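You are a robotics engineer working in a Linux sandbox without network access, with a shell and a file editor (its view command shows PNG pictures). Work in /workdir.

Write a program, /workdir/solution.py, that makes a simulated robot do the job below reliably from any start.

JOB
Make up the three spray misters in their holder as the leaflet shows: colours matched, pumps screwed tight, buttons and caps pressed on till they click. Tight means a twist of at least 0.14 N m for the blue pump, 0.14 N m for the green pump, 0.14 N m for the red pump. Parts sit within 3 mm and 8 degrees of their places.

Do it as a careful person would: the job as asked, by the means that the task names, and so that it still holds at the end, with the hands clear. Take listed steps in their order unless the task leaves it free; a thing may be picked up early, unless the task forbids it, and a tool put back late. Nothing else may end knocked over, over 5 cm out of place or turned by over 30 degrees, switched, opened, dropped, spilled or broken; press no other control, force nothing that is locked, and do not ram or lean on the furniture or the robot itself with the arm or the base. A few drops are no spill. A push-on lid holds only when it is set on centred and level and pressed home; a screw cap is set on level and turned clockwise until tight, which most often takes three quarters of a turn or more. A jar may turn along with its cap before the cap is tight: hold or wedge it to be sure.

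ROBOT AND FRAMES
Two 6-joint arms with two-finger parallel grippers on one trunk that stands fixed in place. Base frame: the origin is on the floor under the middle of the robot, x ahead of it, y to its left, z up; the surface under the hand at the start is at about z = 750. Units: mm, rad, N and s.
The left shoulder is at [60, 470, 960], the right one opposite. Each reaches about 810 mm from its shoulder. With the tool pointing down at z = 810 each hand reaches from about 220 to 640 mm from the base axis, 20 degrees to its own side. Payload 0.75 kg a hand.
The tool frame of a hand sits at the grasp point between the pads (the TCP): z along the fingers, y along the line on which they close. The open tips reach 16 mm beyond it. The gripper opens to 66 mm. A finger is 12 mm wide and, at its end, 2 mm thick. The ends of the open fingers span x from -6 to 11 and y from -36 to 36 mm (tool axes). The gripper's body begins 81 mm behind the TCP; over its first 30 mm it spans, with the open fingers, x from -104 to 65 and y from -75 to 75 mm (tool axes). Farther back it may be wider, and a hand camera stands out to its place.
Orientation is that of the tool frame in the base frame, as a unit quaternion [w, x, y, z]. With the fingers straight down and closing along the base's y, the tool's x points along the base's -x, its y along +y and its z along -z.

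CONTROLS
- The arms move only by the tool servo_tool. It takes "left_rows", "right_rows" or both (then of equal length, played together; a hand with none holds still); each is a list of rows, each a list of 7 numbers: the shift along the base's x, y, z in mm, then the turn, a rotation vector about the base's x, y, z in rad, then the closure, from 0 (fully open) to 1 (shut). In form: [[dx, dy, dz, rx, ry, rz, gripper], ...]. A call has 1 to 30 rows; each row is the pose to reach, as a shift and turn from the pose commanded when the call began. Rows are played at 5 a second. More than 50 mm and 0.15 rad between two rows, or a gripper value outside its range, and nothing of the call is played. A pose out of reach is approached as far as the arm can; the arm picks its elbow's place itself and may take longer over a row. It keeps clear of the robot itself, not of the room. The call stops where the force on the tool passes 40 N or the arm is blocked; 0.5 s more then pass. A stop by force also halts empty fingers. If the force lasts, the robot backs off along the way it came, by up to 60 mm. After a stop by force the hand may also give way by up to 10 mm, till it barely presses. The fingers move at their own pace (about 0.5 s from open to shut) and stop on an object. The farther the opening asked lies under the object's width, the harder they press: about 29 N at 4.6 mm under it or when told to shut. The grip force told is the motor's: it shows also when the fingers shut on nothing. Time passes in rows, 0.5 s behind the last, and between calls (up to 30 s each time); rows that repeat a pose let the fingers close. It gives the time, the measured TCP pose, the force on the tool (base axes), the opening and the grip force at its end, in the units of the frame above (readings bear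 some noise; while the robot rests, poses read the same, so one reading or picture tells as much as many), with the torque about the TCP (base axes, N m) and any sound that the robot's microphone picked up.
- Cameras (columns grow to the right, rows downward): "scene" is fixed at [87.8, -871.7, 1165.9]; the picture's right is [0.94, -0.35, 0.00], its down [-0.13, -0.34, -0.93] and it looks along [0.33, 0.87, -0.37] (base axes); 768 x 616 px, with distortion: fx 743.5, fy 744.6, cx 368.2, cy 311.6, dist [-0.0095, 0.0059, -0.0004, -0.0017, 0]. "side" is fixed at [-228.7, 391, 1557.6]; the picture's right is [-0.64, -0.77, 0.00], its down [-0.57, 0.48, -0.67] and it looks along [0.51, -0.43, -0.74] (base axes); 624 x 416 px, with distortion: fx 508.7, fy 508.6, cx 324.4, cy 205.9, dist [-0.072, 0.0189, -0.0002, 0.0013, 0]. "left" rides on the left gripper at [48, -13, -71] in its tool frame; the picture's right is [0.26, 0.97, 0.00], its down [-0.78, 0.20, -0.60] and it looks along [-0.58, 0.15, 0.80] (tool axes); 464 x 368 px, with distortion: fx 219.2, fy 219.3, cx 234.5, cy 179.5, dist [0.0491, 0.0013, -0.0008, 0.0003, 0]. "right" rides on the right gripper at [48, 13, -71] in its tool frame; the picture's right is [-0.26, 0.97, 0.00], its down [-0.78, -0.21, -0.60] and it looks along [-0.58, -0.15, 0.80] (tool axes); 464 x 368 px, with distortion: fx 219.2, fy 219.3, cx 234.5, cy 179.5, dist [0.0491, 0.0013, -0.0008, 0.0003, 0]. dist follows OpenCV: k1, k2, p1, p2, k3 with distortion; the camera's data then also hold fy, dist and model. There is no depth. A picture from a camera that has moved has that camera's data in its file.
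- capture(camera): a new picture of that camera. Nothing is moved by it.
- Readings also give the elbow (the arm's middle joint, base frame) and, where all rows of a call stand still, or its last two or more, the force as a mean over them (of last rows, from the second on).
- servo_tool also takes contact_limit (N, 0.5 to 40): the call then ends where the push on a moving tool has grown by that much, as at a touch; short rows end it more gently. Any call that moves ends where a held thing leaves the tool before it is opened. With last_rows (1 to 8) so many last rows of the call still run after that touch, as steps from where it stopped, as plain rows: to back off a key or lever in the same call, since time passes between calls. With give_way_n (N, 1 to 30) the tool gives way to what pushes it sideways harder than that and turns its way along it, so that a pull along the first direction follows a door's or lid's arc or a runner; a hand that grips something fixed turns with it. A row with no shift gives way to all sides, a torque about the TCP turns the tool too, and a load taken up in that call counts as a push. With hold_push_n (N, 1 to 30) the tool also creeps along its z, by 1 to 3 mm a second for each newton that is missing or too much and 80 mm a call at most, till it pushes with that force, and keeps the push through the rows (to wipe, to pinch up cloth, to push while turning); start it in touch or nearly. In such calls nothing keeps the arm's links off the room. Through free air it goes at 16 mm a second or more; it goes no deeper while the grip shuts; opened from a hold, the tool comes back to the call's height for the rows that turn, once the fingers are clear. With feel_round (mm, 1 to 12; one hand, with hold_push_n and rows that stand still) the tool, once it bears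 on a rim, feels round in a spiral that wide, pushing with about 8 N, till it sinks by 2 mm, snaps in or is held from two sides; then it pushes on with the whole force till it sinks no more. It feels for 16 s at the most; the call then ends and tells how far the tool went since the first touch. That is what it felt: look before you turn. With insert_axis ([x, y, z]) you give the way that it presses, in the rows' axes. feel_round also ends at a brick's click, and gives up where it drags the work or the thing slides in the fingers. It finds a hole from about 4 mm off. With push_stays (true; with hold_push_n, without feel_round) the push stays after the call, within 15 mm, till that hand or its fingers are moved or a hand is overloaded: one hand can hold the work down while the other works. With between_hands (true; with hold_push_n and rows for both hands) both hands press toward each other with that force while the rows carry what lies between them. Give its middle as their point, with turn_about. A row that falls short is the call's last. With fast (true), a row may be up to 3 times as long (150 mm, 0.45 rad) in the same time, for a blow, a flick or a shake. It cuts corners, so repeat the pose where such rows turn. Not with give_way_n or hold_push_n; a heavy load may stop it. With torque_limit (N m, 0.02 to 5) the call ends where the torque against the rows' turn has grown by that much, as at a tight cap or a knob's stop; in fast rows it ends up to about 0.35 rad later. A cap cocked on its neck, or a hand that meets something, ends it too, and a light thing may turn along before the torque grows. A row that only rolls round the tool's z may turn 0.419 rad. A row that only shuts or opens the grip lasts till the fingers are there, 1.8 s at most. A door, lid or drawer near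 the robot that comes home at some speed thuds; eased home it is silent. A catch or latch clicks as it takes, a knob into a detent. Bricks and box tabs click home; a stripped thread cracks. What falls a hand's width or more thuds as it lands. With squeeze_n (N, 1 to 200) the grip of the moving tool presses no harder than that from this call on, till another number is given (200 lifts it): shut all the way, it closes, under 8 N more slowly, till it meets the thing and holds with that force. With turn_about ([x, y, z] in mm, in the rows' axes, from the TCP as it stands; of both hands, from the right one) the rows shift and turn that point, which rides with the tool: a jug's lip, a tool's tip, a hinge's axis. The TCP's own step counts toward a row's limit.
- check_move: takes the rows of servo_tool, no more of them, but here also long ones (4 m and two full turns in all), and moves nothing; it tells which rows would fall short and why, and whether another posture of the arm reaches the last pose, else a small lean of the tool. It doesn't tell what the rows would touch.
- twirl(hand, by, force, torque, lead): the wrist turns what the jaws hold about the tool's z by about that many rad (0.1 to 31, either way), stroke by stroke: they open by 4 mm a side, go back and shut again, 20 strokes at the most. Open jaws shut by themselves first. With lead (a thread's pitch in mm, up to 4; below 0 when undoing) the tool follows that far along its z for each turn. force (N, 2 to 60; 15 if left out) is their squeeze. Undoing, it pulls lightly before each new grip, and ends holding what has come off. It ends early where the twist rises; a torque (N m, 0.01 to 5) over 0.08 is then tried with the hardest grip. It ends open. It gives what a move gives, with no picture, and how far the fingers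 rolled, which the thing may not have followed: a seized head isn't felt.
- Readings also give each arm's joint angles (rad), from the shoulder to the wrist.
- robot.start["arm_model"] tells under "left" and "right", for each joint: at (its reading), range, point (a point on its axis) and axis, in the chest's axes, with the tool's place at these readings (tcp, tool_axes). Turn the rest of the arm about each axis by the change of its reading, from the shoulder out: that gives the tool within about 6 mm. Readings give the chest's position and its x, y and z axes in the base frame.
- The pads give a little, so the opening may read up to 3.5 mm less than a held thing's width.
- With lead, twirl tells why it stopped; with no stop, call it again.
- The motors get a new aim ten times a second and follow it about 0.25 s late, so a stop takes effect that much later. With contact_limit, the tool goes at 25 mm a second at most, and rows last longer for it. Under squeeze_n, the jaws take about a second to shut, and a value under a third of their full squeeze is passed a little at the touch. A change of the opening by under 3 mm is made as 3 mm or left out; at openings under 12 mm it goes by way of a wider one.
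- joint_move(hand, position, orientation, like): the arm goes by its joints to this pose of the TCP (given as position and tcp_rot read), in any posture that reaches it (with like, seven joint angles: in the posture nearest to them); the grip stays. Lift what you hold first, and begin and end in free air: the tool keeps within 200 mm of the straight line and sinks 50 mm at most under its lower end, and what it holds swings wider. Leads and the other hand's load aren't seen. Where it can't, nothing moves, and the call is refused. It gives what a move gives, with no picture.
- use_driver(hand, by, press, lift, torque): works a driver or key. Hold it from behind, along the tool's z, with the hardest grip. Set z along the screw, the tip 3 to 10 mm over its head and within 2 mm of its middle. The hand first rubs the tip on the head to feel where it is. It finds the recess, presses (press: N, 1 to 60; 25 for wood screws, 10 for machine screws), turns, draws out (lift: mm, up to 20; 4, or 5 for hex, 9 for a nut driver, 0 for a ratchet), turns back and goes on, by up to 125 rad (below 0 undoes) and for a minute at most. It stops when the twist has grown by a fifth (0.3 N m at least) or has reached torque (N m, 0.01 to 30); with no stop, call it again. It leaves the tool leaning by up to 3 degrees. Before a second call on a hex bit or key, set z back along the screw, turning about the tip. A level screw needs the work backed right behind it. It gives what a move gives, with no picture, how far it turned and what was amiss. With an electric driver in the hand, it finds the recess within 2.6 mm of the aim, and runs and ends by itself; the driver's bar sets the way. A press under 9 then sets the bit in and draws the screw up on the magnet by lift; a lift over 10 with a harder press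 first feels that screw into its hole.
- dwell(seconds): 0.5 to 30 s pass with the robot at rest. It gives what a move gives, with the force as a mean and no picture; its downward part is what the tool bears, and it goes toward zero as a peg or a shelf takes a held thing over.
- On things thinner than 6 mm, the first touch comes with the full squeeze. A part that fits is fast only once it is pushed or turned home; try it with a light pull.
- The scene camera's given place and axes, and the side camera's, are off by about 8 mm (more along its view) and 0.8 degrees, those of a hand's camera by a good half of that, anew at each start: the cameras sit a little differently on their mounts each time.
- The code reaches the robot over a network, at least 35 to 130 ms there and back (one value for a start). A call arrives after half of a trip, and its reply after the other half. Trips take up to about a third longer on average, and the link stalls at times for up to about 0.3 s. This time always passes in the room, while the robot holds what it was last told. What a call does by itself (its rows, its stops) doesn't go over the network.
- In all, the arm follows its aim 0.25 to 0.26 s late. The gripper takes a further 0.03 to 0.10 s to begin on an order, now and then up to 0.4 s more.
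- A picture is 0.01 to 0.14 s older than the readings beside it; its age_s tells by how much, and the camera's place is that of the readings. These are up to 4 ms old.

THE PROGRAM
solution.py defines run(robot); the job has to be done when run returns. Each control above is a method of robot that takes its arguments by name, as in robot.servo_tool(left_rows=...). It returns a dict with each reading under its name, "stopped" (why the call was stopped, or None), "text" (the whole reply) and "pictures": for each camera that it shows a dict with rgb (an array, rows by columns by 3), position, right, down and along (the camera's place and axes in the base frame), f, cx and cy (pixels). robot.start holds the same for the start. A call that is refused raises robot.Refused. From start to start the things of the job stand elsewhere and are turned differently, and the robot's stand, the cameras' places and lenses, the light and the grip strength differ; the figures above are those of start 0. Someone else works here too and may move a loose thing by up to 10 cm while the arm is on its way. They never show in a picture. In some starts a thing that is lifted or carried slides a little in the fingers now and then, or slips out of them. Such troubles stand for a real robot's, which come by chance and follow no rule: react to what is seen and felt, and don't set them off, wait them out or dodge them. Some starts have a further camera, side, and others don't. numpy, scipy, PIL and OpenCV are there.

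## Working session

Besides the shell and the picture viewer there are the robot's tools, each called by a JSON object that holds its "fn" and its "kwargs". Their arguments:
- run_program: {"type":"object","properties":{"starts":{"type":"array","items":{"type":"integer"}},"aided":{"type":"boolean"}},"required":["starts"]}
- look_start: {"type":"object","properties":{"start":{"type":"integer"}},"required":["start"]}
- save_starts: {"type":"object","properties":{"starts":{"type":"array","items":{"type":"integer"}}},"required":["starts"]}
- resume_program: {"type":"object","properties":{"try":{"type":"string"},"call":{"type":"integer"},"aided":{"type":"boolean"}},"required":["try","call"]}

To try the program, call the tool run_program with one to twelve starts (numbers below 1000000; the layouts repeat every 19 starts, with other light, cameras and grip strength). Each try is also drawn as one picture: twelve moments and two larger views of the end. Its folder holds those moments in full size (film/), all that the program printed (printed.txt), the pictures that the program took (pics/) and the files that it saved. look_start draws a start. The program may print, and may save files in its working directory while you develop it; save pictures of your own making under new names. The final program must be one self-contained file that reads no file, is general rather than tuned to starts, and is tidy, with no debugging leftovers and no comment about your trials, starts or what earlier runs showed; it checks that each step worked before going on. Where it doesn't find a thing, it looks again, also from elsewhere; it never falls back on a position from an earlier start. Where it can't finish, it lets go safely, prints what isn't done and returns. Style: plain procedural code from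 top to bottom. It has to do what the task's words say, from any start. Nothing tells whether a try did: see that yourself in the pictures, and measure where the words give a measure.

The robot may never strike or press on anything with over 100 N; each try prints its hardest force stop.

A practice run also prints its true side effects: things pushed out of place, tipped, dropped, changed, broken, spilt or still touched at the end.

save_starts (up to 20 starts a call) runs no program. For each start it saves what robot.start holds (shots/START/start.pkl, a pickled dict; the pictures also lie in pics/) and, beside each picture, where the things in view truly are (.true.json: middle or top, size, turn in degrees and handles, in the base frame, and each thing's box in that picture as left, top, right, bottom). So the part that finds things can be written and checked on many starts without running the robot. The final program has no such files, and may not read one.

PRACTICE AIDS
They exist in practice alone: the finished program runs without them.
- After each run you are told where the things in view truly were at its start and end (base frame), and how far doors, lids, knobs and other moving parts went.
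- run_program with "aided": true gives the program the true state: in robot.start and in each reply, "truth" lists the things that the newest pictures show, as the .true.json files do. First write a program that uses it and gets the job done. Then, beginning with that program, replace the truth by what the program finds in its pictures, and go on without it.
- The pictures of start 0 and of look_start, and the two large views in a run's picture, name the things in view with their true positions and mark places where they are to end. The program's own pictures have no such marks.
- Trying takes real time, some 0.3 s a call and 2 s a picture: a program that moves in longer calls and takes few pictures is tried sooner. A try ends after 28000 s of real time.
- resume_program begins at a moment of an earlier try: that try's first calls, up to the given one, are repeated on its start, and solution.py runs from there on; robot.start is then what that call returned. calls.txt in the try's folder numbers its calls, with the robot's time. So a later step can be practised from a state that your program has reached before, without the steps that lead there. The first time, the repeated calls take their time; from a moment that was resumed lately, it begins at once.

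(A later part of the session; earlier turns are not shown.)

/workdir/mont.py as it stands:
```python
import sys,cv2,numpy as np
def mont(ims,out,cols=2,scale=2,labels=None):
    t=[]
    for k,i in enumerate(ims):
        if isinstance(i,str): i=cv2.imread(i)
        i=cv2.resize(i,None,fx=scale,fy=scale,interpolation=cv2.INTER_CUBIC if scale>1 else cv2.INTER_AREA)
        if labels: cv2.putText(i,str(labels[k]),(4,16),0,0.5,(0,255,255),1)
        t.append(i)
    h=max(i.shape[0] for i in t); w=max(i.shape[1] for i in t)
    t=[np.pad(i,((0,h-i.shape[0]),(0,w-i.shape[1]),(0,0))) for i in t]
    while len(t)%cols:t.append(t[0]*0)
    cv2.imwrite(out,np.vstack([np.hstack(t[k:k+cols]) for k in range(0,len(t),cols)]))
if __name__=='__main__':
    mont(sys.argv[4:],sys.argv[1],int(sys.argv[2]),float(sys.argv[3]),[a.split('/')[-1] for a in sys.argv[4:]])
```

View /workdir/v/ends043.png

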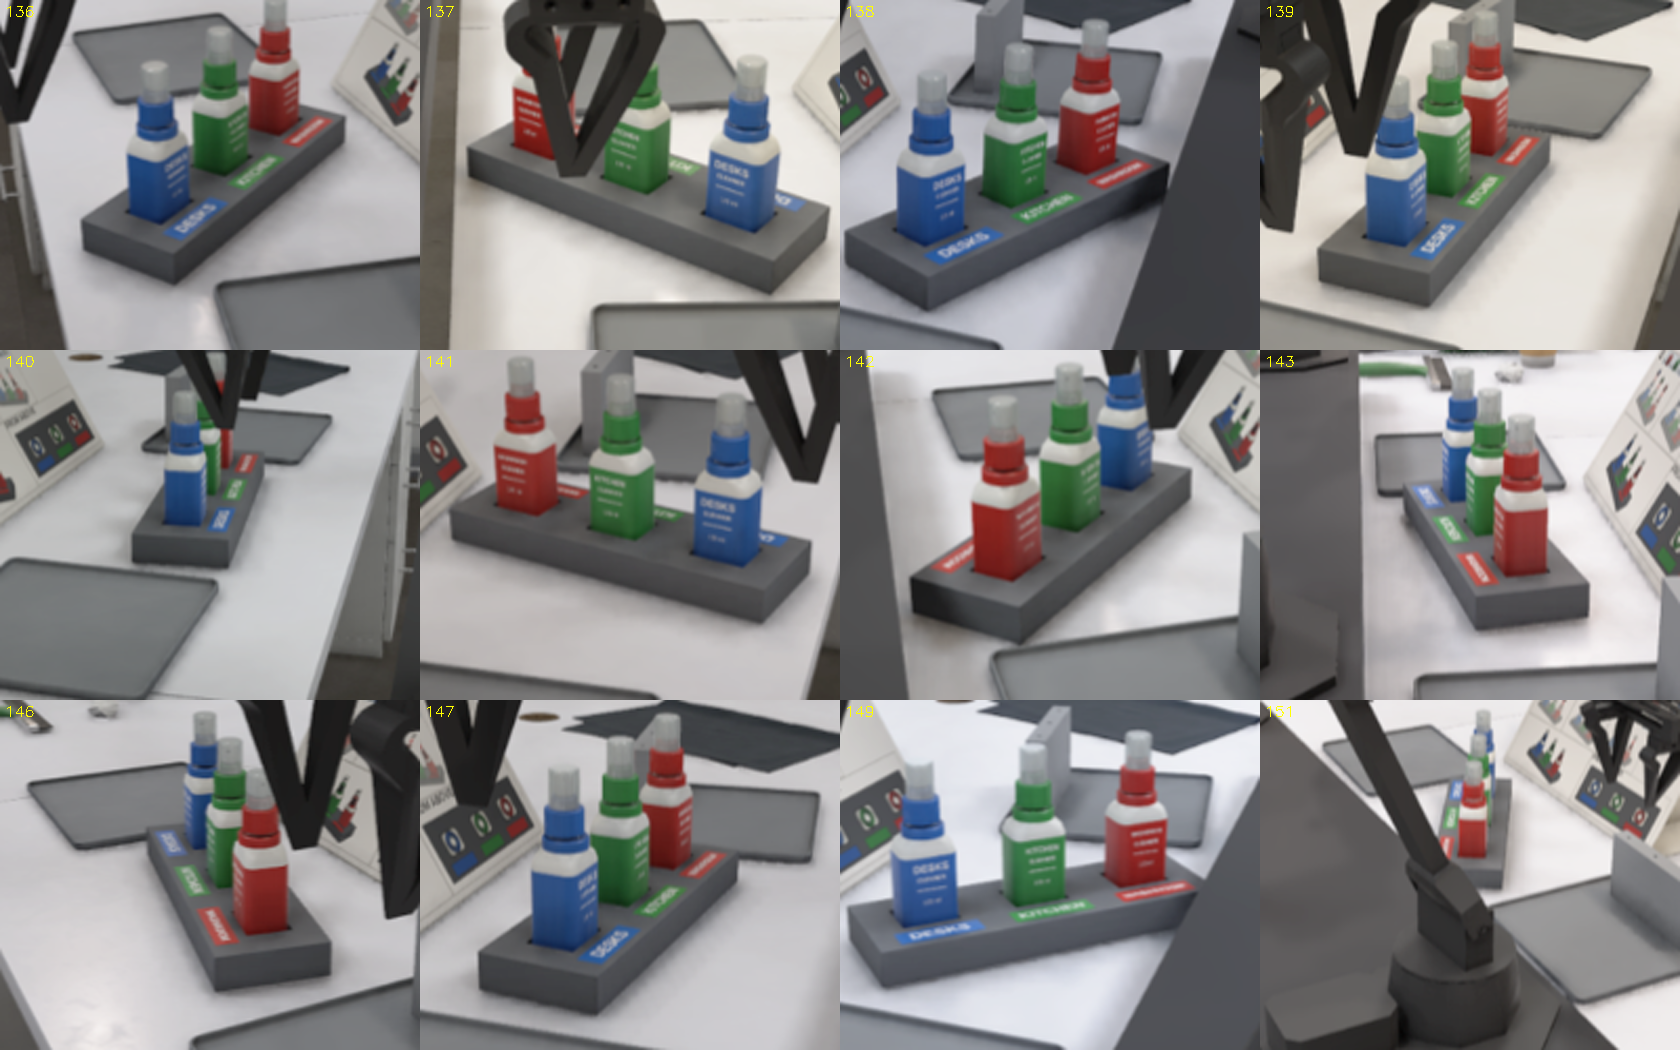

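View /workdir/v/m.png

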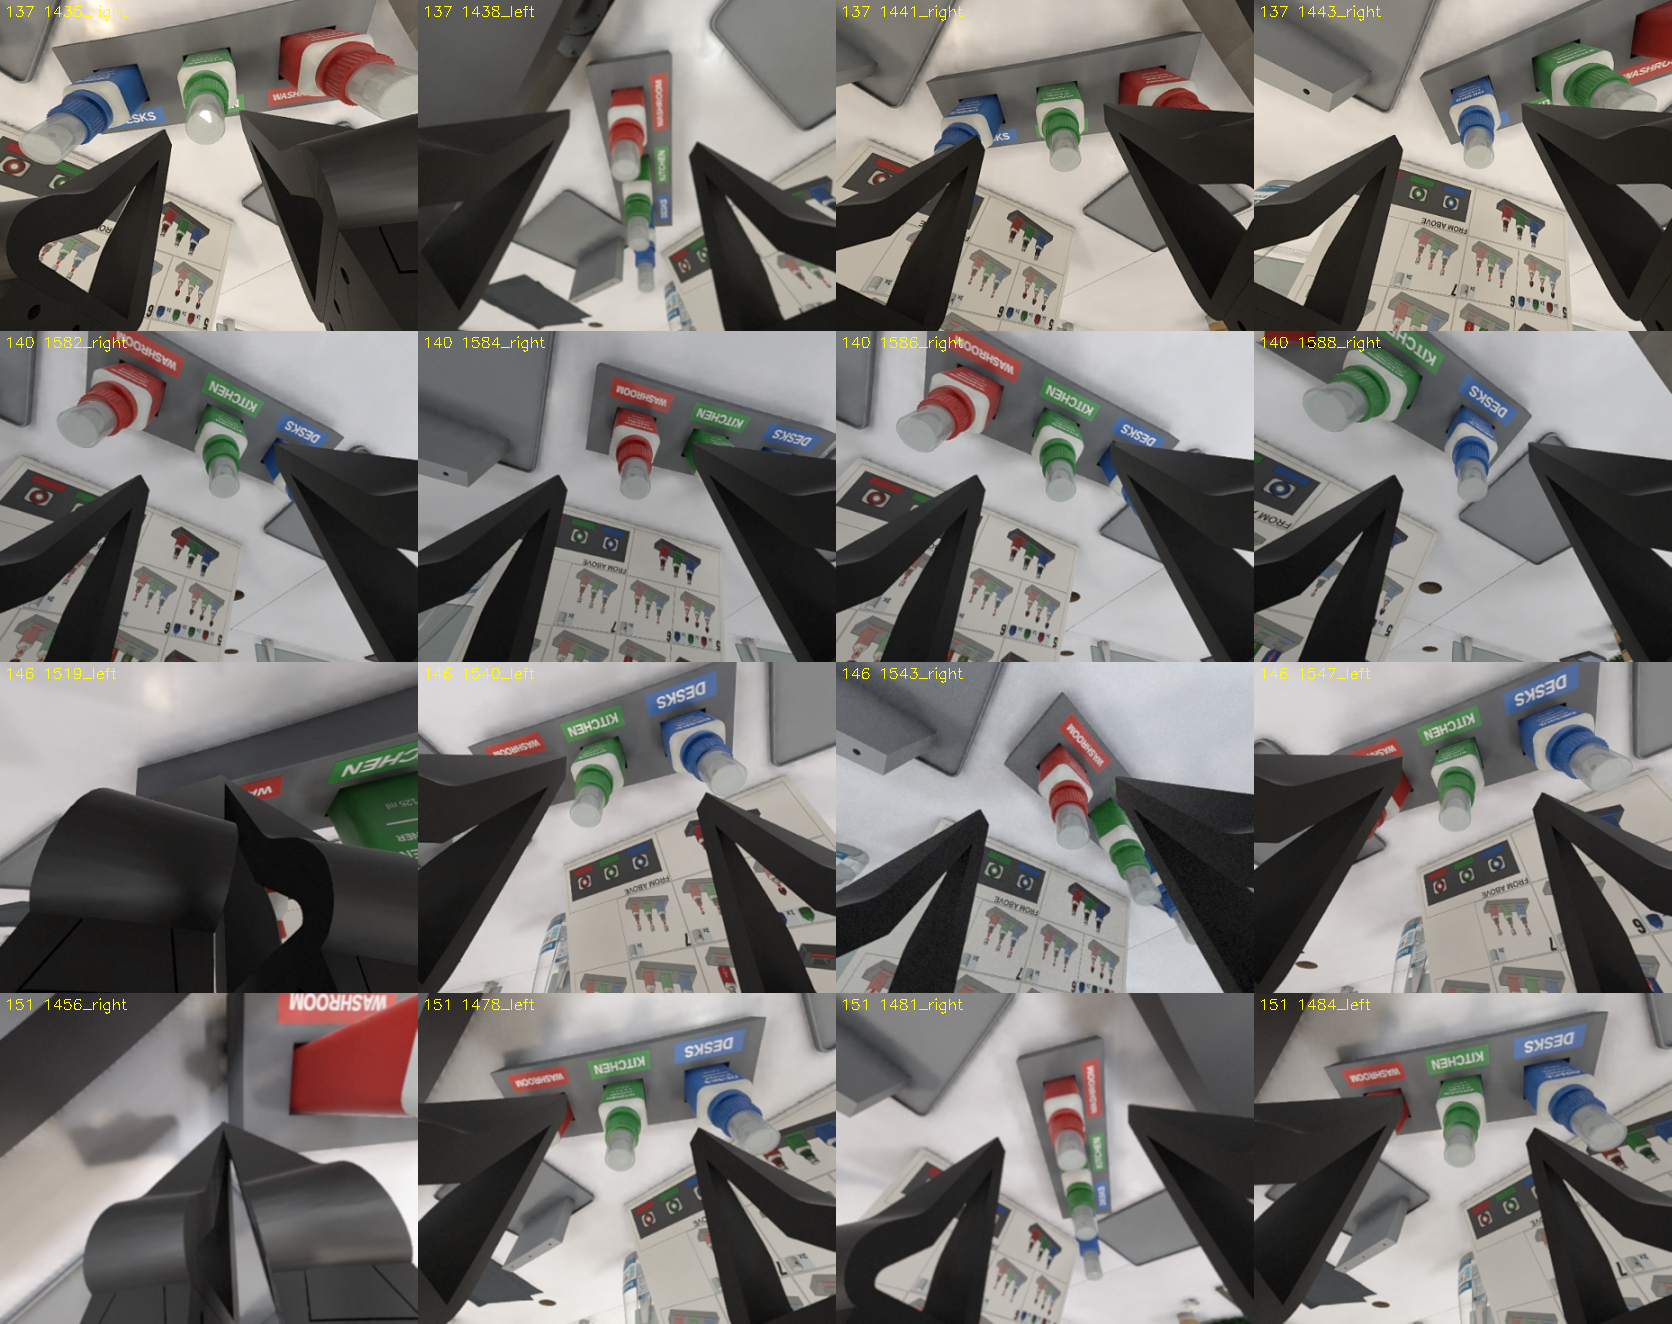

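```bash
cd /workdir; cat > /tmp/rings.py <<'EOF'
import glob,cv2,json,numpy as np,sys,os
sys.path.insert(0,'/workdir')
from mont import mont
R={141:(449,300),143:(255,255),147:(347,196)}
for s,p in R.items():
    fs=sorted((f for f in glob.glob(f'runs/043_start{s}/pics/*_left.png') if not os.path.basename(f).startswith('000')),key=lambda f:int(os.path.basename(f).split('_')[0]))
    out=[]
    for f in fs:
        j=json.load(open(f[:-4]+'.json')); c=np.array(j['position'])
        if c[2]<925 and np.hypot(*(c[:2]-p))<190 and c[1]>p[1]-130: out.append(f"{os.path.basename(f).split('_')[0]}:{c.round().astype(int).tolist()}".replace(' ',''))
    print(s,' '.join(out))
EOF
python /tmp/rings.py
```

```text
141 586:[387,431,886] 590:[385,429,862] 595:[385,429,843] 601:[385,427,836] 603:[383,428,861] 693:[389,309,880] 696:[403,311,860] 704:[444,317,877] 708:[443,313,854] 713:[442,313,840] 718:[442,314,835] 720:[440,316,857] 755:[401,370,893] 759:[397,367,868] 765:[401,366,849] 772:[398,368,842] 774:[397,369,867] 1852:[391,303,902] 1856:[388,303,866] 1879:[397,261,900] 1884:[392,264,853]
143 312:[217,286,899] 314:[216,283,881] 322:[295,261,887] 327:[293,259,864] 331:[292,261,851] 336:[294,260,846] 338:[292,261,868] 467:[220,222,891] 471:[221,219,866] 476:[223,218,851] 483:[222,220,843] 485:[220,222,868]
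147 375:[287,284,889] 379:[287,284,862] 384:[286,284,843] 392:[291,281,838] 394:[289,283,866] 480:[291,153,879] 484:[292,154,855] 489:[292,155,841] 494:[293,152,837] 496:[291,155,862] 568:[287,222,882] 571:[286,203,861] 581:[282,139,879] 586:[281,143,857] 591:[280,143,840] 595:[283,141,838] 597:[282,142,861]
```

```bash
cd /workdir; python - <<'EOF'
import cv2,sys
sys.path.insert(0,'/workdir')
from mont import mont
L=[(141,693),(141,696),(141,704),(143,312),(143,314),(143,322),(147,568),(147,571),(147,581)]
mont([(255*(cv2.imread(f'runs/043_start{s}/pics/{n}_left.png')/255)**.75).astype('uint8') for s,n in L],'v/m.png',3,.85,[f'{s} {n}' for s,n in L])
EOF
```

```text
(no output)
```

View /workdir/v/m.png

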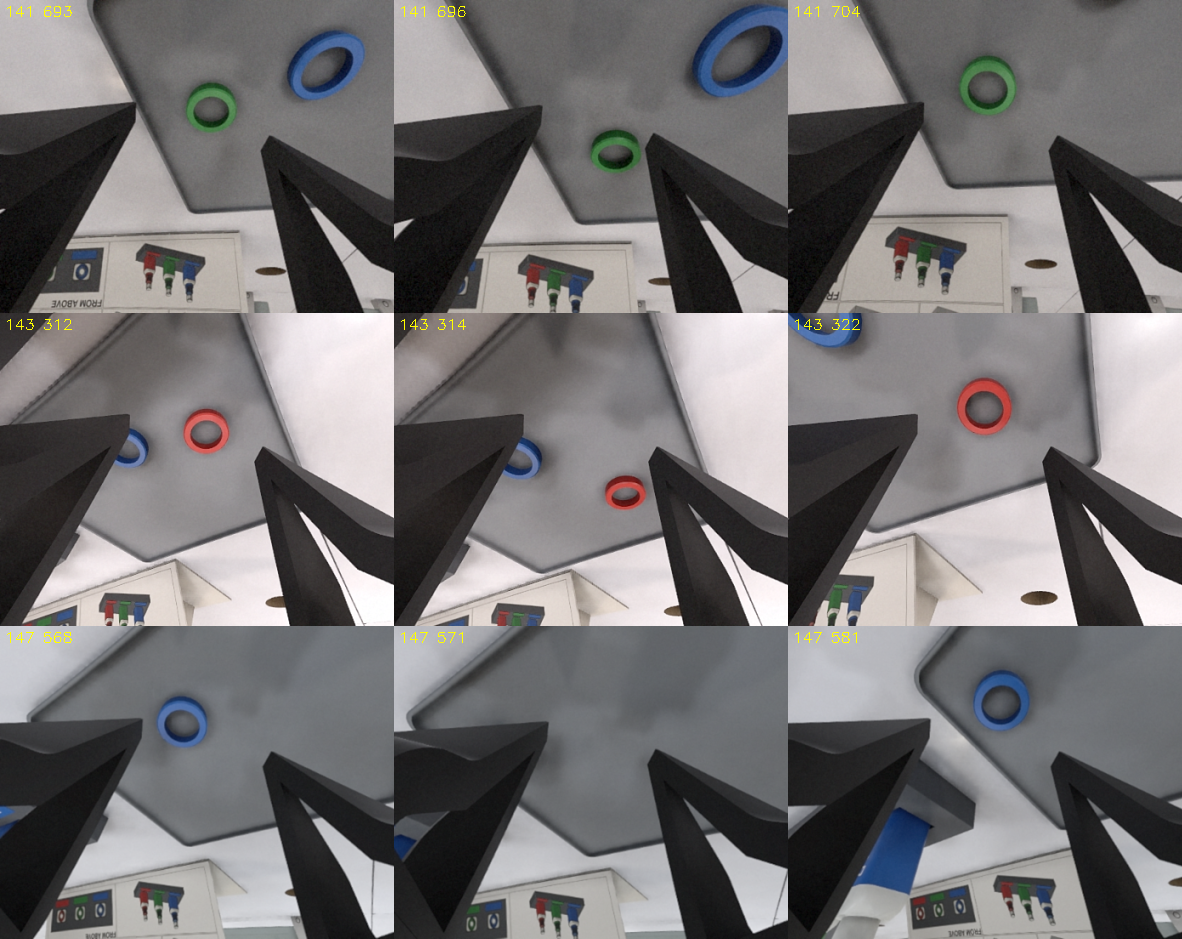

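{"fn": "run_program", "kwargs": {"starts": [152,153,154,155,156,158,160,163,164,165,167,169]}}

```text
start 152: the program ran to its end; ended at 1454 s after 1239 calls; force stops 0; side effects: none; picture: runs/044_start152/film.png
truly, at the start (base frame, mm): bottle holder middle [334.0, -25.0, 767.0], turned -71.0 degrees; blue bottle middle [417.0, 227.0, 814.0], turned -85.0 degrees; blue neck ring middle [322.0, 308.0, 758.0], turned -93.0 degrees; dip tube middle [437.0, -297.0, 818.0], turned -89.0 degrees; green bottle middle [426.0, 378.0, 814.0], turned -99.0 degrees; green neck ring middle [318.0, 238.0, 758.0], turned -93.0 degrees; dip tube middle [439.0, -357.0, 818.0], turned -89.0 degrees; red bottle middle [421.0, 302.0, 814.0], turned -90.0 degrees; red neck ring middle [326.0, 378.0, 758.0], turned -93.0 degrees; dip tube middle [440.0, -417.0, 818.0], turned -89.0 degrees; blue pump middle [382.0, -288.0, 772.0], turned -89.0 degrees; spray button middle [334.0, -290.0, 761.0], turned -89.0 degrees; dust cap middle [291.0, -313.0, 769.0], turned -89.0 degrees; green pump middle [386.0, -428.0, 772.0], turned -89.0 degrees; spray button middle [336.0, -350.0, 761.0], turned -89.0 degrees; dust cap middle [292.0, -373.0, 769.0], turned -89.0 degrees
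truly, at the end (base frame, mm): bottle holder middle [334.0, -25.0, 767.0], turned -71.0 degrees; blue bottle middle [306.0, 71.0, 822.0], turned -72.0 degrees; blue neck ring middle [305.0, 71.0, 860.0], turned -116.0 degrees; dip tube middle [305.0, 71.0, 827.0], turned -56.0 degrees; green bottle middle [339.0, -23.0, 822.0], turned -72.0 degrees; green neck ring middle [339.0, -24.0, 860.0], turned -113.0 degrees; dip tube middle [339.0, -24.0, 827.0], turned -56.0 degrees; red bottle middle [372.0, -118.0, 822.0], turned -71.0 degrees; red neck ring middle [371.0, -118.0, 860.0], turned -147.0 degrees; dip tube middle [371.0, -119.0, 827.0], turned -46.0 degrees; blue pump middle [306.0, 71.0, 886.0], turned -31.0 degrees; spray button middle [372.0, -118.0, 905.0], turned -95.0 degrees; dust cap middle [306.0, 71.0, 902.0], turned -58.0 degrees; green pump middle [339.0, -23.0, 886.0], turned -42.0 degrees; spray button middle [339.0, -23.0, 905.0], turned -40.0 degrees; dust cap middle [339.0, -23.0, 902.0], turned -56.0 degrees
The three misters are made up.

start 153: the program ran to its end; ended at 1749 s after 1408 calls; force stops 0; side effects: none; picture: runs/044_start153/film.png
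truly, at the start (base frame, mm): bottle holder middle [434.0, 24.0, 767.0], turned 102.0 degrees; blue bottle middle [463.0, 282.0, 814.0], turned -77.0 degrees; blue neck ring middle [357.0, 349.0, 758.0], turned -85.0 degrees; dip tube middle [490.0, -260.0, 818.0], turned -92.0 degrees; green bottle middle [449.0, 434.0, 814.0], turned -91.0 degrees; green neck ring middle [363.0, 279.0, 758.0], turned -85.0 degrees; dip tube middle [488.0, -320.0, 818.0], turned -92.0 degrees; red bottle middle [456.0, 358.0, 814.0], turned -82.0 degrees; red neck ring middle [350.0, 418.0, 758.0], turned -85.0 degrees; dip tube middle [486.0, -380.0, 818.0], turned -92.0 degrees; blue pump middle [435.0, -248.0, 772.0], turned -92.0 degrees; spray button middle [387.0, -247.0, 761.0], turned -92.0 degrees; dust cap middle [343.0, -267.0, 769.0], turned -92.0 degrees; green pump middle [430.0, -388.0, 772.0], turned -92.0 degrees; spray button middle [385.0, -307.0, 761.0], turned -92.0 degrees; dust cap middle [340.0, -327.0, 769.0], turned -92.0 degrees
truly, at the end (base frame, mm): bottle holder middle [419.0, 9.0, 767.0], turned 103.0 degrees; blue bottle middle [437.0, -89.0, 822.0], turned -77.0 degrees; blue neck ring middle [436.0, -89.0, 860.0], turned -148.0 degrees; dip tube middle [390.0, 104.0, 827.0], turned -81.0 degrees; green bottle middle [414.0, 8.0, 822.0], turned -77.0 degrees; green neck ring middle [414.0, 8.0, 860.0], turned -128.0 degrees; dip tube middle [413.0, 7.0, 827.0], turned -72.0 degrees; red bottle middle [391.0, 104.0, 822.0], turned -77.0 degrees; red neck ring middle [390.0, 104.0, 860.0], turned -153.0 degrees; dip tube middle [437.0, -89.0, 827.0], turned -91.0 degrees; blue pump middle [437.0, -89.0, 886.0], turned -66.0 degrees; spray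 button middle [414.0, 8.0, 905.0], turned -114.0 degrees; dust cap middle [391.0, 104.0, 902.0], turned -72.0 degrees; green pump middle [414.0, 8.0, 886.0], turned -63.0 degrees; spray button middle [391.0, 104.0, 905.0], turned -42.0 degrees; dust cap middle [414.0, 8.0, 902.0], turned -68.0 degrees
The three misters are made up.

start 154: the program ran to its end; ended at 1451 s after 1240 calls; force stops 0; side effects: none; picture: runs/044_start154/film.png
truly, at the start (base frame, mm): bottle holder middle [419.0, -28.0, 767.0], turned 124.0 degrees; blue bottle middle [473.0, 212.0, 814.0], turned -84.0 degrees; blue neck ring middle [375.0, 292.0, 758.0], turned -92.0 degrees; dip tube middle [495.0, -301.0, 818.0], turned -93.0 degrees; green bottle middle [478.0, 364.0, 814.0], turned -98.0 degrees; green neck ring middle [373.0, 222.0, 758.0], turned -92.0 degrees; dip tube middle [492.0, -361.0, 818.0], turned -93.0 degrees; red bottle middle [475.0, 288.0, 814.0], turned -89.0 degrees; red neck ring middle [378.0, 361.0, 758.0], turned -92.0 degrees; dip tube middle [489.0, -421.0, 818.0], turned -93.0 degrees; blue pump middle [440.0, -288.0, 772.0], turned -93.0 degrees; spray button middle [392.0, -286.0, 761.0], turned -93.0 degrees; dust cap middle [347.0, -306.0, 769.0], turned -93.0 degrees; green pump middle [433.0, -428.0, 772.0], turned -93.0 degrees; spray button middle [389.0, -346.0, 761.0], turned -93.0 degrees; dust cap middle [344.0, -366.0, 769.0], turned -93.0 degrees
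truly, at the end (base frame, mm): bottle holder middle [399.0, -40.0, 767.0], turned 133.0 degrees; blue bottle middle [464.0, -117.0, 822.0], turned -48.0 degrees; blue neck ring middle [464.0, -118.0, 860.0], turned -148.0 degrees; dip tube middle [327.0, 29.0, 827.0], turned -54.0 degrees; green bottle middle [396.0, -43.0, 822.0], turned 132.0 degrees; green neck ring middle [396.0, -44.0, 860.0], turned -116.0 degrees; dip tube middle [396.0, -44.0, 827.0], turned -68.0 degrees; red bottle middle [328.0, 30.0, 822.0], turned -49.0 degrees; red neck ring middle [327.0, 30.0, 860.0], turned -128.0 degrees; dip tube middle [464.0, -117.0, 827.0], turned -58.0 degrees; blue pump middle [464.0, -117.0, 886.0], turned -30.0 degrees; spray button middle [464.0, -117.0, 905.0], turned -79.0 degrees; dust cap middle [328.0, 30.0, 902.0], turned -36.0 degrees; green pump middle [396.0, -43.0, 886.0], turned -51.0 degrees; spray button middle [328.0, 30.0, 905.0], turned -32.0 degrees; dust cap middle [396.0, -43.0, 902.0], turned -63.0 degrees
The three misters are made up.

start 155: the program ran to its end; ended at 2137 s after 1845 calls; force stops 0; side effects: none; picture: runs/044_start155/film.png
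truly, at the start (base frame, mm): bottle holder middle [486.0, -103.0, 767.0], turned 35.0 degrees; blue bottle middle [567.0, 187.0, 814.0], turned -77.0 degrees; blue neck ring middle [461.0, 255.0, 758.0], turned -85.0 degrees; dip tube middle [603.0, -323.0, 818.0], turned -94.0 degrees; green bottle middle [555.0, 338.0, 814.0], turned -91.0 degrees; green neck ring middle [467.0, 185.0, 758.0], turned -85.0 degrees; dip tube middle [599.0, -382.0, 818.0], turned -94.0 degrees; red bottle middle [561.0, 263.0, 814.0], turned -82.0 degrees; red neck ring middle [455.0, 324.0, 758.0], turned -85.0 degrees; dip tube middle [595.0, -442.0, 818.0], turned -94.0 degrees; blue pump middle [549.0, -309.0, 772.0], turned -94.0 degrees; spray button middle [501.0, -305.0, 761.0], turned -94.0 degrees; dust cap middle [456.0, -324.0, 769.0], turned -94.0 degrees; green pump middle [539.0, -448.0, 772.0], turned -94.0 degrees; spray button middle [497.0, -365.0, 761.0], turned -94.0 degrees; dust cap middle [451.0, -384.0, 769.0], turned -94.0 degrees
truly, at the end (base frame, mm): bottle holder middle [409.0, -142.0, 767.0], turned 47.0 degrees; blue bottle middle [338.0, -212.0, 822.0], turned -133.0 degrees; blue neck ring middle [339.0, -211.0, 860.0], turned -163.0 degrees; dip tube middle [473.0, -67.0, 827.0], turned -104.0 degrees; green bottle middle [405.0, -139.0, 822.0], turned -133.0 degrees; green neck ring middle [404.0, -139.0, 860.0], turned -149.0 degrees; dip tube middle [338.0, -211.0, 827.0], turned -114.0 degrees; red bottle middle [474.0, -67.0, 822.0], turned -134.0 degrees; red neck ring middle [473.0, -66.0, 860.0], turned -154.0 degrees; dip tube middle [404.0, -139.0, 827.0], turned -80.0 degrees; blue pump middle [338.0, -212.0, 886.0], turned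 -93.0 degrees; spray button middle [474.0, -67.0, 905.0], turned -106.0 degrees; dust cap middle [474.0, -67.0, 902.0], turned -94.0 degrees; green pump middle [405.0, -139.0, 886.0], turned -87.0 degrees; spray button middle [405.0, -139.0, 905.0], turned -91.0 degrees; dust cap middle [405.0, -139.0, 902.0], turned -94.0 degrees
red ring: it is not where it was
Not done: the holder is not back where it stood.
The three misters are made up.

start 156: the program ran to its end; ended at 1676 s after 1481 calls; force stops 0; side effects: none; picture: runs/044_start156/film.png
truly, at the start (base frame, mm): bottle holder middle [382.0, -30.0, 767.0], turned 150.0 degrees; blue bottle middle [449.0, 184.0, 814.0], turned -80.0 degrees; blue neck ring middle [346.0, 255.0, 758.0], turned -88.0 degrees; dip tube middle [485.0, -271.0, 818.0], turned -94.0 degrees; green bottle middle [442.0, 336.0, 814.0], turned -94.0 degrees; green neck ring middle [349.0, 185.0, 758.0], turned -88.0 degrees; dip tube middle [481.0, -331.0, 818.0], turned -94.0 degrees; red bottle middle [446.0, 260.0, 814.0], turned -85.0 degrees; red neck ring middle [343.0, 325.0, 758.0], turned -88.0 degrees; dip tube middle [477.0, -391.0, 818.0], turned -94.0 degrees; blue pump middle [430.0, -258.0, 772.0], turned -94.0 degrees; spray button middle [382.0, -255.0, 761.0], turned -94.0 degrees; dust cap middle [337.0, -274.0, 769.0], turned -94.0 degrees; green pump middle [422.0, -398.0, 772.0], turned -94.0 degrees; spray button middle [379.0, -315.0, 761.0], turned -94.0 degrees; dust cap middle [333.0, -334.0, 769.0], turned -94.0 degrees
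truly, at the end (base frame, mm): bottle holder middle [361.0, -49.0, 767.0], turned 139.0 degrees; blue bottle middle [434.0, -118.0, 822.0], turned -41.0 degrees; blue neck ring middle [434.0, -117.0, 860.0], turned -119.0 degrees; dip tube middle [282.0, 13.0, 827.0], turned -49.0 degrees; green bottle middle [358.0, -53.0, 822.0], turned 138.0 degrees; green neck ring middle [358.0, -52.0, 860.0], turned -117.0 degrees; dip tube middle [434.0, -118.0, 827.0], turned -80.0 degrees; red bottle middle [283.0, 12.0, 822.0], turned -42.0 degrees; red neck ring middle [282.0, 12.0, 860.0], turned -129.0 degrees; dip tube middle [358.0, -53.0, 827.0], turned -56.0 degrees; blue pump middle [434.0, -118.0, 886.0], turned -46.0 degrees; spray button middle [358.0, -53.0, 905.0], turned -85.0 degrees; dust cap middle [283.0, 12.0, 902.0], turned -66.0 degrees; green pump middle [358.0, -53.0, 886.0], turned -51.0 degrees; spray button middle [434.0, -118.0, 905.0], turned -83.0 degrees; dust cap middle [434.0, -118.0, 902.0], turned -77.0 degrees
The three misters are made up.

start 158: the program ran to its end; ended at 1684 s after 1371 calls; force stops 0; side effects: none; picture: runs/044_start158/film.png
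truly, at the start (base frame, mm): bottle holder middle [396.0, -73.0, 767.0], turned -102.0 degrees; blue bottle middle [472.0, 176.0, 814.0], turned -85.0 degrees; blue neck ring middle [376.0, 257.0, 758.0], turned -93.0 degrees; dip tube middle [483.0, -372.0, 818.0], turned -95.0 degrees; green bottle middle [480.0, 328.0, 814.0], turned -99.0 degrees; green neck ring middle [373.0, 187.0, 758.0], turned -93.0 degrees; dip tube middle [477.0, -432.0, 818.0], turned -95.0 degrees; red bottle middle [476.0, 252.0, 814.0], turned -90.0 degrees; red neck ring middle [380.0, 327.0, 758.0], turned -93.0 degrees; dip tube middle [472.0, -491.0, 818.0], turned -95.0 degrees; blue pump middle [429.0, -357.0, 772.0], turned -95.0 degrees; spray button middle [381.0, -353.0, 761.0], turned -95.0 degrees; dust cap middle [335.0, -371.0, 769.0], turned -95.0 degrees; green pump middle [416.0, -496.0, 772.0], turned -95.0 degrees; spray button middle [376.0, -412.0, 761.0], turned -95.0 degrees; dust cap middle [330.0, -430.0, 769.0], turned -95.0 degrees
truly, at the end (base frame, mm): bottle holder middle [390.0, -64.0, 767.0], turned -96.0 degrees; blue bottle middle [404.0, 35.0, 822.0], turned -96.0 degrees; blue neck ring middle [403.0, 35.0, 860.0], turned -110.0 degrees; green bottle middle [394.0, -64.0, 822.0], turned -96.0 degrees; green neck ring middle [394.0, -64.0, 860.0], turned -104.0 degrees; dip tube middle [394.0, -65.0, 827.0], turned -41.0 degrees; red bottle middle [385.0, -164.0, 822.0], turned -96.0 degrees; red neck ring middle [384.0, -165.0, 860.0], turned -151.0 degrees; blue pump middle [404.0, 35.0, 886.0], turned -35.0 degrees; spray button middle [404.0, 35.0, 905.0], turned -77.0 degrees; dust cap middle [404.0, 35.0, 902.0], turned -76.0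 degrees; green pump middle [394.0, -64.0, 886.0], turned -33.0 degrees; spray button middle [394.0, -64.0, 905.0], turned -55.0 degrees; dust cap middle [385.0, -164.0, 902.0], turned -54.0 degrees; red pump middle [385.0, -164.0, 886.0], turned -40.0 degrees; spray button middle [385.0, -164.0, 905.0], turned -47.0 degrees
green cap: it is not where it was
The three misters are made up.

start 160: the program ran to its end; ended at 2347 s after 1887 calls; force stops 0; side effects: none; picture: runs/044_start160/film.png
truly, at the start (base frame, mm): bottle holder middle [489.0, 45.0, 767.0], turned -8.0 degrees; blue bottle middle [549.0, 298.0, 814.0], turned -80.0 degrees; blue neck ring middle [446.0, 370.0, 758.0], turned -88.0 degrees; dip tube middle [585.0, -195.0, 818.0], turned -86.0 degrees; green bottle middle [543.0, 450.0, 814.0], turned -94.0 degrees; green neck ring middle [449.0, 300.0, 758.0], turned -88.0 degrees; dip tube middle [589.0, -255.0, 818.0], turned -86.0 degrees; red bottle middle [546.0, 374.0, 814.0], turned -85.0 degrees; red neck ring middle [443.0, 440.0, 758.0], turned -88.0 degrees; dip tube middle [594.0, -315.0, 818.0], turned -86.0 degrees; blue pump middle [529.0, -189.0, 772.0], turned -86.0 degrees; spray button middle [481.0, -193.0, 761.0], turned -86.0 degrees; dust cap middle [439.0, -218.0, 769.0], turned -86.0 degrees; green pump middle [540.0, -329.0, 772.0], turned -86.0 degrees; spray button middle [486.0, -253.0, 761.0], turned -86.0 degrees; dust cap middle [443.0, -278.0, 769.0], turned -86.0 degrees
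truly, at the end (base frame, mm): bottle holder middle [480.0, 35.0, 767.0], turned -19.0 degrees; blue bottle middle [388.0, 72.0, 822.0], turned -19.0 degrees; blue neck ring middle [389.0, 72.0, 860.0], turned -62.0 degrees; dip tube middle [389.0, 72.0, 827.0], turned 17.0 degrees; green bottle middle [481.0, 39.0, 822.0], turned -20.0 degrees; green neck ring middle [481.0, 39.0, 860.0], turned -52.0 degrees; dip tube middle [575.0, 7.0, 827.0], turned 17.0 degrees; red bottle middle [575.0, 7.0, 822.0], turned -19.0 degrees; red neck ring middle [575.0, 6.0, 860.0], turned -71.0 degrees; dip tube middle [481.0, 39.0, 827.0], turned 43.0 degrees; blue pump middle [388.0, 72.0, 886.0], turned 31.0 degrees; spray button middle [481.0, 39.0, 905.0], turned 16.0 degrees; dust cap middle [388.0, 72.0, 902.0], turned 26.0 degrees; green pump middle [481.0, 39.0, 886.0], turned 49.0 degrees; spray button middle [575.0, 7.0, 905.0], turned 27.0 degrees; dust cap middle [481.0, 39.0, 902.0], turned 26.0 degrees
The three misters are made up.

start 163: the program ran to its end; ended at 1705 s after 1479 calls; force stops 0; side effects: none; picture: runs/044_start163/film.png
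truly, at the start (base frame, mm): bottle holder middle [369.0, -67.0, 767.0], turned -96.0 degrees; blue bottle middle [414.0, 161.0, 814.0], turned -84.0 degrees; blue neck ring middle [316.0, 240.0, 758.0], turned -92.0 degrees; dip tube middle [442.0, -385.0, 818.0], turned -97.0 degrees; green bottle middle [418.0, 313.0, 814.0], turned -98.0 degrees; green neck ring middle [314.0, 170.0, 758.0], turned -92.0 degrees; dip tube middle [434.0, -445.0, 818.0], turned -97.0 degrees; red bottle middle [416.0, 237.0, 814.0], turned -89.0 degrees; red neck ring middle [318.0, 310.0, 758.0], turned -92.0 degrees; dip tube middle [426.0, -504.0, 818.0], turned -97.0 degrees; blue pump middle [389.0, -368.0, 772.0], turned -97.0 degrees; spray button middle [341.0, -362.0, 761.0], turned -97.0 degrees; dust cap middle [294.0, -378.0, 769.0], turned -97.0 degrees; green pump middle [370.0, -507.0, 772.0], turned -97.0 degrees; spray button middle [333.0, -422.0, 761.0], turned -97.0 degrees; dust cap middle [287.0, -438.0, 769.0], turned -97.0 degrees
truly, at the end (base frame, mm): bottle holder middle [357.0, -67.0, 767.0], turned -91.0 degrees; blue bottle middle [362.0, 34.0, 822.0], turned -90.0 degrees; blue neck ring middle [362.0, 33.0, 860.0], turned -104.0 degrees; dip tube middle [362.0, 33.0, 827.0], turned -54.0 degrees; green bottle middle [361.0, -67.0, 822.0], turned -92.0 degrees; green neck ring middle [362.0, -66.0, 860.0], turned -121.0 degrees; dip tube middle [361.0, -67.0, 827.0], turned -55.0 degrees; red bottle middle [360.0, -166.0, 822.0], turned -92.0 degrees; red neck ring middle [360.0, -167.0, 860.0], turned -139.0 degrees; dip tube middle [360.0, -167.0, 827.0], turned -50.0 degrees; blue pump middle [362.0, 34.0, 886.0], turned 94.0 degrees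; spray button middle [360.0, -166.0, 905.0], turned -89.0 degrees; dust cap middle [362.0, 34.0, 902.0], turned -59.0 degrees; green pump middle [361.0, -67.0, 886.0], turned -46.0 degrees; spray button middle [362.0, 34.0, 905.0], turned -40.0 degrees; dust cap middle [360.0, -166.0, 902.0], turned -67.0 degrees
The three misters are made up.

start 164: the program ran to its end; ended at 1836 s after 1546 calls; force stops 0; side effects: none; picture: runs/044_start164/film.png
truly, at the start (base frame, mm): bottle holder middle [457.0, -7.0, 767.0], turned 72.0 degrees; blue bottle middle [522.0, 227.0, 814.0], turned -80.0 degrees; blue neck ring middle [419.0, 299.0, 758.0], turned -88.0 degrees; dip tube middle [543.0, -276.0, 818.0], turned -97.0 degrees; green bottle middle [516.0, 379.0, 814.0], turned -94.0 degrees; green neck ring middle [421.0, 229.0, 758.0], turned -88.0 degrees; dip tube middle [536.0, -336.0, 818.0], turned -97.0 degrees; red bottle middle [519.0, 303.0, 814.0], turned -85.0 degrees; red neck ring middle [416.0, 369.0, 758.0], turned -88.0 degrees; dip tube middle [529.0, -396.0, 818.0], turned -97.0 degrees; blue pump middle [490.0, -260.0, 772.0], turned -97.0 degrees; spray button middle [442.0, -255.0, 761.0], turned -97.0 degrees; dust cap middle [396.0, -271.0, 769.0], turned -97.0 degrees; green pump middle [473.0, -399.0, 772.0], turned -97.0 degrees; spray button middle [435.0, -314.0, 761.0], turned -97.0 degrees; dust cap middle [389.0, -331.0, 769.0], turned -97.0 degrees
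truly, at the end (base frame, mm): bottle holder middle [456.0, -32.0, 767.0], turned 80.0 degrees; blue bottle middle [433.0, -129.0, 822.0], turned -100.0 degrees; blue neck ring middle [432.0, -128.0, 860.0], turned -91.0 degrees; dip tube middle [466.0, 67.0, 827.0], turned -61.0 degrees; green bottle middle [450.0, -31.0, 822.0], turned -100.0 degrees; green neck ring middle [449.0, -31.0, 860.0], turned -100.0 degrees; dip tube middle [449.0, -31.0, 827.0], turned -59.0 degrees; red bottle middle [467.0, 67.0, 822.0], turned -100.0 degrees; red neck ring middle [466.0, 67.0, 860.0], turned -116.0 degrees; dip tube middle [432.0, -128.0, 827.0], turned -55.0 degrees; blue pump middle [433.0, -129.0, 886.0], turned -38.0 degrees; spray button middle [433.0, -129.0, 905.0], turned -74.0 degrees; dust cap middle [467.0, 67.0, 902.0], turned -57.0 degrees; green pump middle [450.0, -31.0, 886.0], turned -35.0 degrees; spray button middle [467.0, 67.0, 905.0], turned -27.0 degrees; dust cap middle [450.0, -31.0, 902.0], turned -52.0 degrees
The three misters are made up.

start 165: the program ran to its end; ended at 1953 s after 1588 calls; force stops 0; side effects: none; picture: runs/044_start165/film.png
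truly, at the start (base frame, mm): bottle holder middle [474.0, 96.0, 767.0], turned -105.0 degrees; blue bottle middle [533.0, 335.0, 814.0], turned -82.0 degrees; blue neck ring middle [434.0, 412.0, 758.0], turned -90.0 degrees; dip tube middle [525.0, -174.0, 818.0], turned -88.0 degrees; green bottle middle [534.0, 487.0, 814.0], turned -96.0 degrees; green neck ring middle [433.0, 342.0, 758.0], turned -90.0 degrees; dip tube middle [527.0, -234.0, 818.0], turned -88.0 degrees; red bottle middle [534.0, 411.0, 814.0], turned -87.0 degrees; red neck ring middle [434.0, 482.0, 758.0], turned -90.0 degrees; dip tube middle [529.0, -294.0, 818.0], turned -88.0 degrees; blue pump middle [469.0, -166.0, 772.0], turned -88.0 degrees; spray button middle [421.0, -168.0, 761.0], turned -88.0 degrees; dust cap middle [378.0, -191.0, 769.0], turned -88.0 degrees; green pump middle [474.0, -306.0, 772.0], turned -88.0 degrees; spray button middle [423.0, -228.0, 761.0], turned -88.0 degrees; dust cap middle [380.0, -251.0, 769.0], turned -88.0 degrees
truly, at the end (base frame, mm): bottle holder middle [457.0, 79.0, 767.0], turned -99.0 degrees; blue bottle middle [477.0, 177.0, 822.0], turned -99.0 degrees; blue neck ring middle [476.0, 176.0, 860.0], turned -113.0 degrees; dip tube middle [476.0, 176.0, 827.0], turned -53.0 degrees; green bottle middle [461.0, 78.0, 822.0], turned -99.0 degrees; green neck ring middle [461.0, 77.0, 860.0], turned -117.0 degrees; dip tube middle [461.0, 77.0, 827.0], turned -36.0 degrees; red bottle middle [446.0, -19.0, 822.0], turned -99.0 degrees; red neck ring middle [445.0, -19.0, 860.0], turned -135.0 degrees; dip tube middle [445.0, -19.0, 827.0], turned -38.0 degrees; blue pump middle [477.0, 177.0, 886.0], turned -42.0 degrees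; spray button middle [477.0, 177.0, 905.0], turned -57.0 degrees; dust cap middle [477.0, 177.0, 902.0], turned -65.0 degrees; green pump middle [461.0, 78.0, 886.0], turned -34.0 degrees; spray button middle [461.0, 78.0, 905.0], turned -86.0 degrees; dust cap middle [461.0, 78.0, 902.0], turned -41.0 degrees
The three misters are made up.

start 167: the program ran to its end; ended at 1580 s after 1275 calls; force stops 0; side effects: none; picture: runs/044_start167/film.png
truly, at the start (base frame, mm): bottle holder middle [407.0, 94.0, 767.0], turned 131.0 degrees; blue bottle middle [464.0, 316.0, 814.0], turned -80.0 degrees; blue neck ring middle [361.0, 388.0, 758.0], turned -88.0 degrees; dip tube middle [486.0, -174.0, 818.0], turned -89.0 degrees; green bottle middle [458.0, 468.0, 814.0], turned -94.0 degrees; green neck ring middle [364.0, 318.0, 758.0], turned -88.0 degrees; dip tube middle [488.0, -234.0, 818.0], turned -89.0 degrees; red bottle middle [461.0, 392.0, 814.0], turned -85.0 degrees; red neck ring middle [358.0, 458.0, 758.0], turned -88.0 degrees; dip tube middle [489.0, -294.0, 818.0], turned -89.0 degrees; blue pump middle [431.0, -166.0, 772.0], turned -89.0 degrees; spray button middle [383.0, -166.0, 761.0], turned -89.0 degrees; dust cap middle [340.0, -189.0, 769.0], turned -89.0 degrees; green pump middle [434.0, -306.0, 772.0], turned -89.0 degrees; spray button middle [384.0, -226.0, 761.0], turned -89.0 degrees; dust cap middle [341.0, -249.0, 769.0], turned -89.0 degrees
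truly, at the end (base frame, mm): bottle holder middle [392.0, 87.0, 767.0], turned 136.0 degrees; blue bottle middle [459.0, 14.0, 822.0], turned -44.0 degrees; blue neck ring middle [458.0, 15.0, 860.0], turned -130.0 degrees; dip tube middle [316.0, 151.0, 827.0], turned -53.0 degrees; green bottle middle [388.0, 83.0, 822.0], turned 135.0 degrees; green neck ring middle [388.0, 83.0, 860.0], turned -115.0 degrees; dip tube middle [388.0, 83.0, 827.0], turned -45.0 degrees; red bottle middle [316.0, 152.0, 822.0], turned -44.0 degrees; red neck ring middle [317.0, 151.0, 860.0], turned -140.0 degrees; dip tube middle [459.0, 14.0, 827.0], turned -44.0 degrees; blue pump middle [459.0, 14.0, 886.0], turned -28.0 degrees; spray button middle [316.0, 152.0, 905.0], turned -60.0 degrees; dust cap middle [459.0, 14.0, 902.0], turned -74.0 degrees; green pump middle [388.0, 83.0, 886.0], turned 2.0 degrees; spray button middle [388.0, 83.0, 905.0], turned -64.0 degrees; dust cap middle [316.0, 152.0, 902.0], turned -67.0 degrees
The three misters are made up.

start 169: the program ran to its end; ended at 1565 s after 1336 calls; force stops 0; side effects: none; picture: runs/044_start169/film.png
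truly, at the start (base frame, mm): bottle holder middle [379.0, 28.0, 767.0], turned -100.0 degrees; blue bottle middle [404.0, 297.0, 814.0], turned -86.0 degrees; blue neck ring middle [310.0, 379.0, 758.0], turned -94.0 degrees; dip tube middle [437.0, -256.0, 818.0], turned -93.0 degrees; green bottle middle [415.0, 448.0, 814.0], turned -100.0 degrees; green neck ring middle [305.0, 309.0, 758.0], turned -94.0 degrees; dip tube middle [434.0, -316.0, 818.0], turned -93.0 degrees; red bottle middle [409.0, 372.0, 814.0], turned -91.0 degrees; red neck ring middle [315.0, 449.0, 758.0], turned -94.0 degrees; dip tube middle [430.0, -376.0, 818.0], turned -93.0 degrees; blue pump middle [383.0, -243.0, 772.0], turned -93.0 degrees; spray button middle [335.0, -240.0, 761.0], turned -93.0 degrees; dust cap middle [290.0, -260.0, 769.0], turned -93.0 degrees; green pump middle [375.0, -383.0, 772.0], turned -93.0 degrees; spray button middle [332.0, -300.0, 761.0], turned -93.0 degrees; dust cap middle [286.0, -320.0, 769.0], turned -93.0 degrees
truly, at the end (base frame, mm): bottle holder middle [365.0, 22.0, 767.0], turned -105.0 degrees; blue bottle middle [395.0, 116.0, 822.0], turned -105.0 degrees; blue neck ring middle [394.0, 116.0, 860.0], turned -145.0 degrees; dip tube middle [395.0, 116.0, 827.0], turned -106.0 degrees; green bottle middle [369.0, 20.0, 822.0], turned -105.0 degrees; green neck ring middle [369.0, 20.0, 860.0], turned -153.0 degrees; dip tube middle [368.0, 20.0, 827.0], turned -63.0 degrees; red bottle middle [344.0, -76.0, 822.0], turned -106.0 degrees; red neck ring middle [344.0, -75.0, 860.0], turned -172.0 degrees; dip tube middle [344.0, -75.0, 827.0], turned -74.0 degrees; blue pump middle [395.0, 117.0, 886.0], turned -35.0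 degrees; spray button middle [395.0, 117.0, 905.0], turned -80.0 degrees; dust cap middle [395.0, 117.0, 902.0], turned -88.0 degrees; green pump middle [369.0, 20.0, 886.0], turned -55.0 degrees; spray button middle [369.0, 20.0, 905.0], turned -83.0 degrees; dust cap middle [369.0, 20.0, 902.0], turned -84.0 degrees
The three misters are made up.
```

```bash
cd /workdir; cat > /tmp/ret.py <<'EOF'
import glob,cv2,json,numpy as np,sys,os
sys.path.insert(0,'/workdir')
from mont import mont
d='runs/'+sys.argv[1]; n=int(sys.argv[2])
caps=[l.split()[:2] for l in open(d+'/calls.txt') if 'capture' in l]
fs=sorted((f for f in glob.glob(d+'/pics/*.png') if not os.path.basename(f).startswith('000')),key=lambda f:int(os.path.basename(f).split('_')[0]))
ims=[];names=[]
for c,f in list(zip(caps,fs))[-n:]:
    j=json.load(open(f[:-4]+'.json'))
    print(c,os.path.basename(f),np.round(j['position']))
    ims.append(cv2.resize((255*(cv2.imread(f)/255)**.75).astype('uint8'),None,fx=.6,fy=.6,interpolation=cv2.INTER_AREA)); names.append(c[0]+f[-9:-8].replace('_','l'))
mont(ims,'v/m.png',6,1,names)
EOF
python /tmp/ret.py 044_start155 30; cat dev/simback.py dev/simall.sh
```

```text
['1635', '1887.0'] 1705_left.png [335.  38. 860.]
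['1654', '1911.5'] 1725_right.png [ 333. -182. 1028.]
['1656', '1915.9'] 1727_right.png [279. -63. 900.]
['1660', '1918.9'] 1731_right.png [281. -60. 863.]
['1680', '1941.3'] 1751_right.png [ 348. -192. 1036.]
['1682', '1949.2'] 1753_right.png [ 286. -220.  937.]
['1687', '1953.1'] 1758_right.png [ 284. -219.  890.]
['1705', '1976.7'] 1776_right.png [ 379. -162. 1029.]
['1707', '1978.5'] 1778_right.png [ 336. -190. 1035.]
['1709', '1982.3'] 1780_right.png [ 283. -356.  916.]
['1714', '1986.2'] 1785_right.png [ 284. -355.  868.]
['1730', '2003.9'] 1802_right.png [ 365. -150. 1029.]
['1732', '2005.7'] 1804_right.png [ 343. -196. 1032.]
['1734', '2009.6'] 1806_right.png [ 425. -291.  917.]
['1738', '2012.6'] 1810_right.png [ 422. -292.  881.]
['1758', '2034.1'] 1830_right.png [ 319. -166. 1033.]
['1760', '2039.5'] 1832_right.png [ 240. -253.  936.]
['1765', '2043.5'] 1837_right.png [ 239. -252.  891.]
['1780', '2062.2'] 1852_right.png [ 351. -150. 1025.]
['1782', '2063.8'] 1854_right.png [ 320. -174. 1033.]
['1784', '2068.8'] 1856_right.png [ 291. -111.  935.]
['1788', '2072.2'] 1860_right.png [ 288. -110.  898.]
['1811', '2098.5'] 1883_right.png [ 361. -190. 1035.]
['1813', '2099.8'] 1885_right.png [ 342. -193. 1035.]
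['1815', '2104.1'] 1888_right.png [ 439. -296.  913.]
['1820', '2108.6'] 1893_right.png [ 438. -296.  868.]
['1837', '2127.9'] 1910_right.png [ 333. -183. 1036.]
['1839', '2129.8'] 1912_right.png [ 403. -110. 1031.]
['1841', '2131.7'] 1914_right.png [ 331. -187. 1037.]
['1843', '2133.6'] 1916_right.png [ 263. -256. 1039.]
import sys, glob, os, pickle, time
sys.path.insert(0, '/workdir')
import numpy as np, solution as S
ROOM = []
S.D = lambda *a: ROOM.append(a[1]) if a[0] == 'ROOM' else None
rng = np.random.default_rng(0)
for d in sys.argv[1:]:
    f = max(glob.glob(f'/workdir/runs/{d}/ck_cap*.pkl'), key=lambda f: pickle.load(open(f, 'rb'))[1])
    w = S.restore(S.Record(start=None, Refused=None), f)
    out = []
    def slide(world, hand, poses, place):
        here = S.holder_place(world)
        new = place + rng.normal(size=3) * [3, 3, .03]
        P = poses[0]; poses = S.inv(S.place_of(world.holder)) @ poses
        c = S.clearance(world, S.apply(P, S.gripper_points(0.)), [world.holder])
        q = S.joints_for(hand, P)
        print('    ', hand.name[0], poses[0][:2, 3], P[:3, 3], 'clear', round(c), ROOM[-1], 'tilt', round(np.degrees(np.arccos(-P[2, 2]))), 'q', q, '->', new * [1, 1, 57.3])
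        world.holder.T = S.holder_pose(new); out.append(1)
    S.slide = slide
    print(d, S.holder_place(w) * [1, 1, 57.3], 'home', w.home * [1, 1, 57.3]); t = time.time()
    S.return_holder(w)
    off = S.holder_place(w) - w.home
    print('  ==', len(out), 'pushes; off', round(np.hypot(*off[:2])), round(S.wrapped(off[2]) * 57.3), 'time', round(time.time() - t))
print(w.hands[0].range)
cd /workdir; set -- $(cat /tmp/dirs); (OMP_NUM_THREADS=1 python dev/simboth.py ${@:1:10} > /tmp/s1 2>&1 &  OMP_NUM_THREADS=1 python dev/simboth.py ${@:11} > /tmp/s2 2>&1; wait); cat /tmp/s1 /tmp/s2
```

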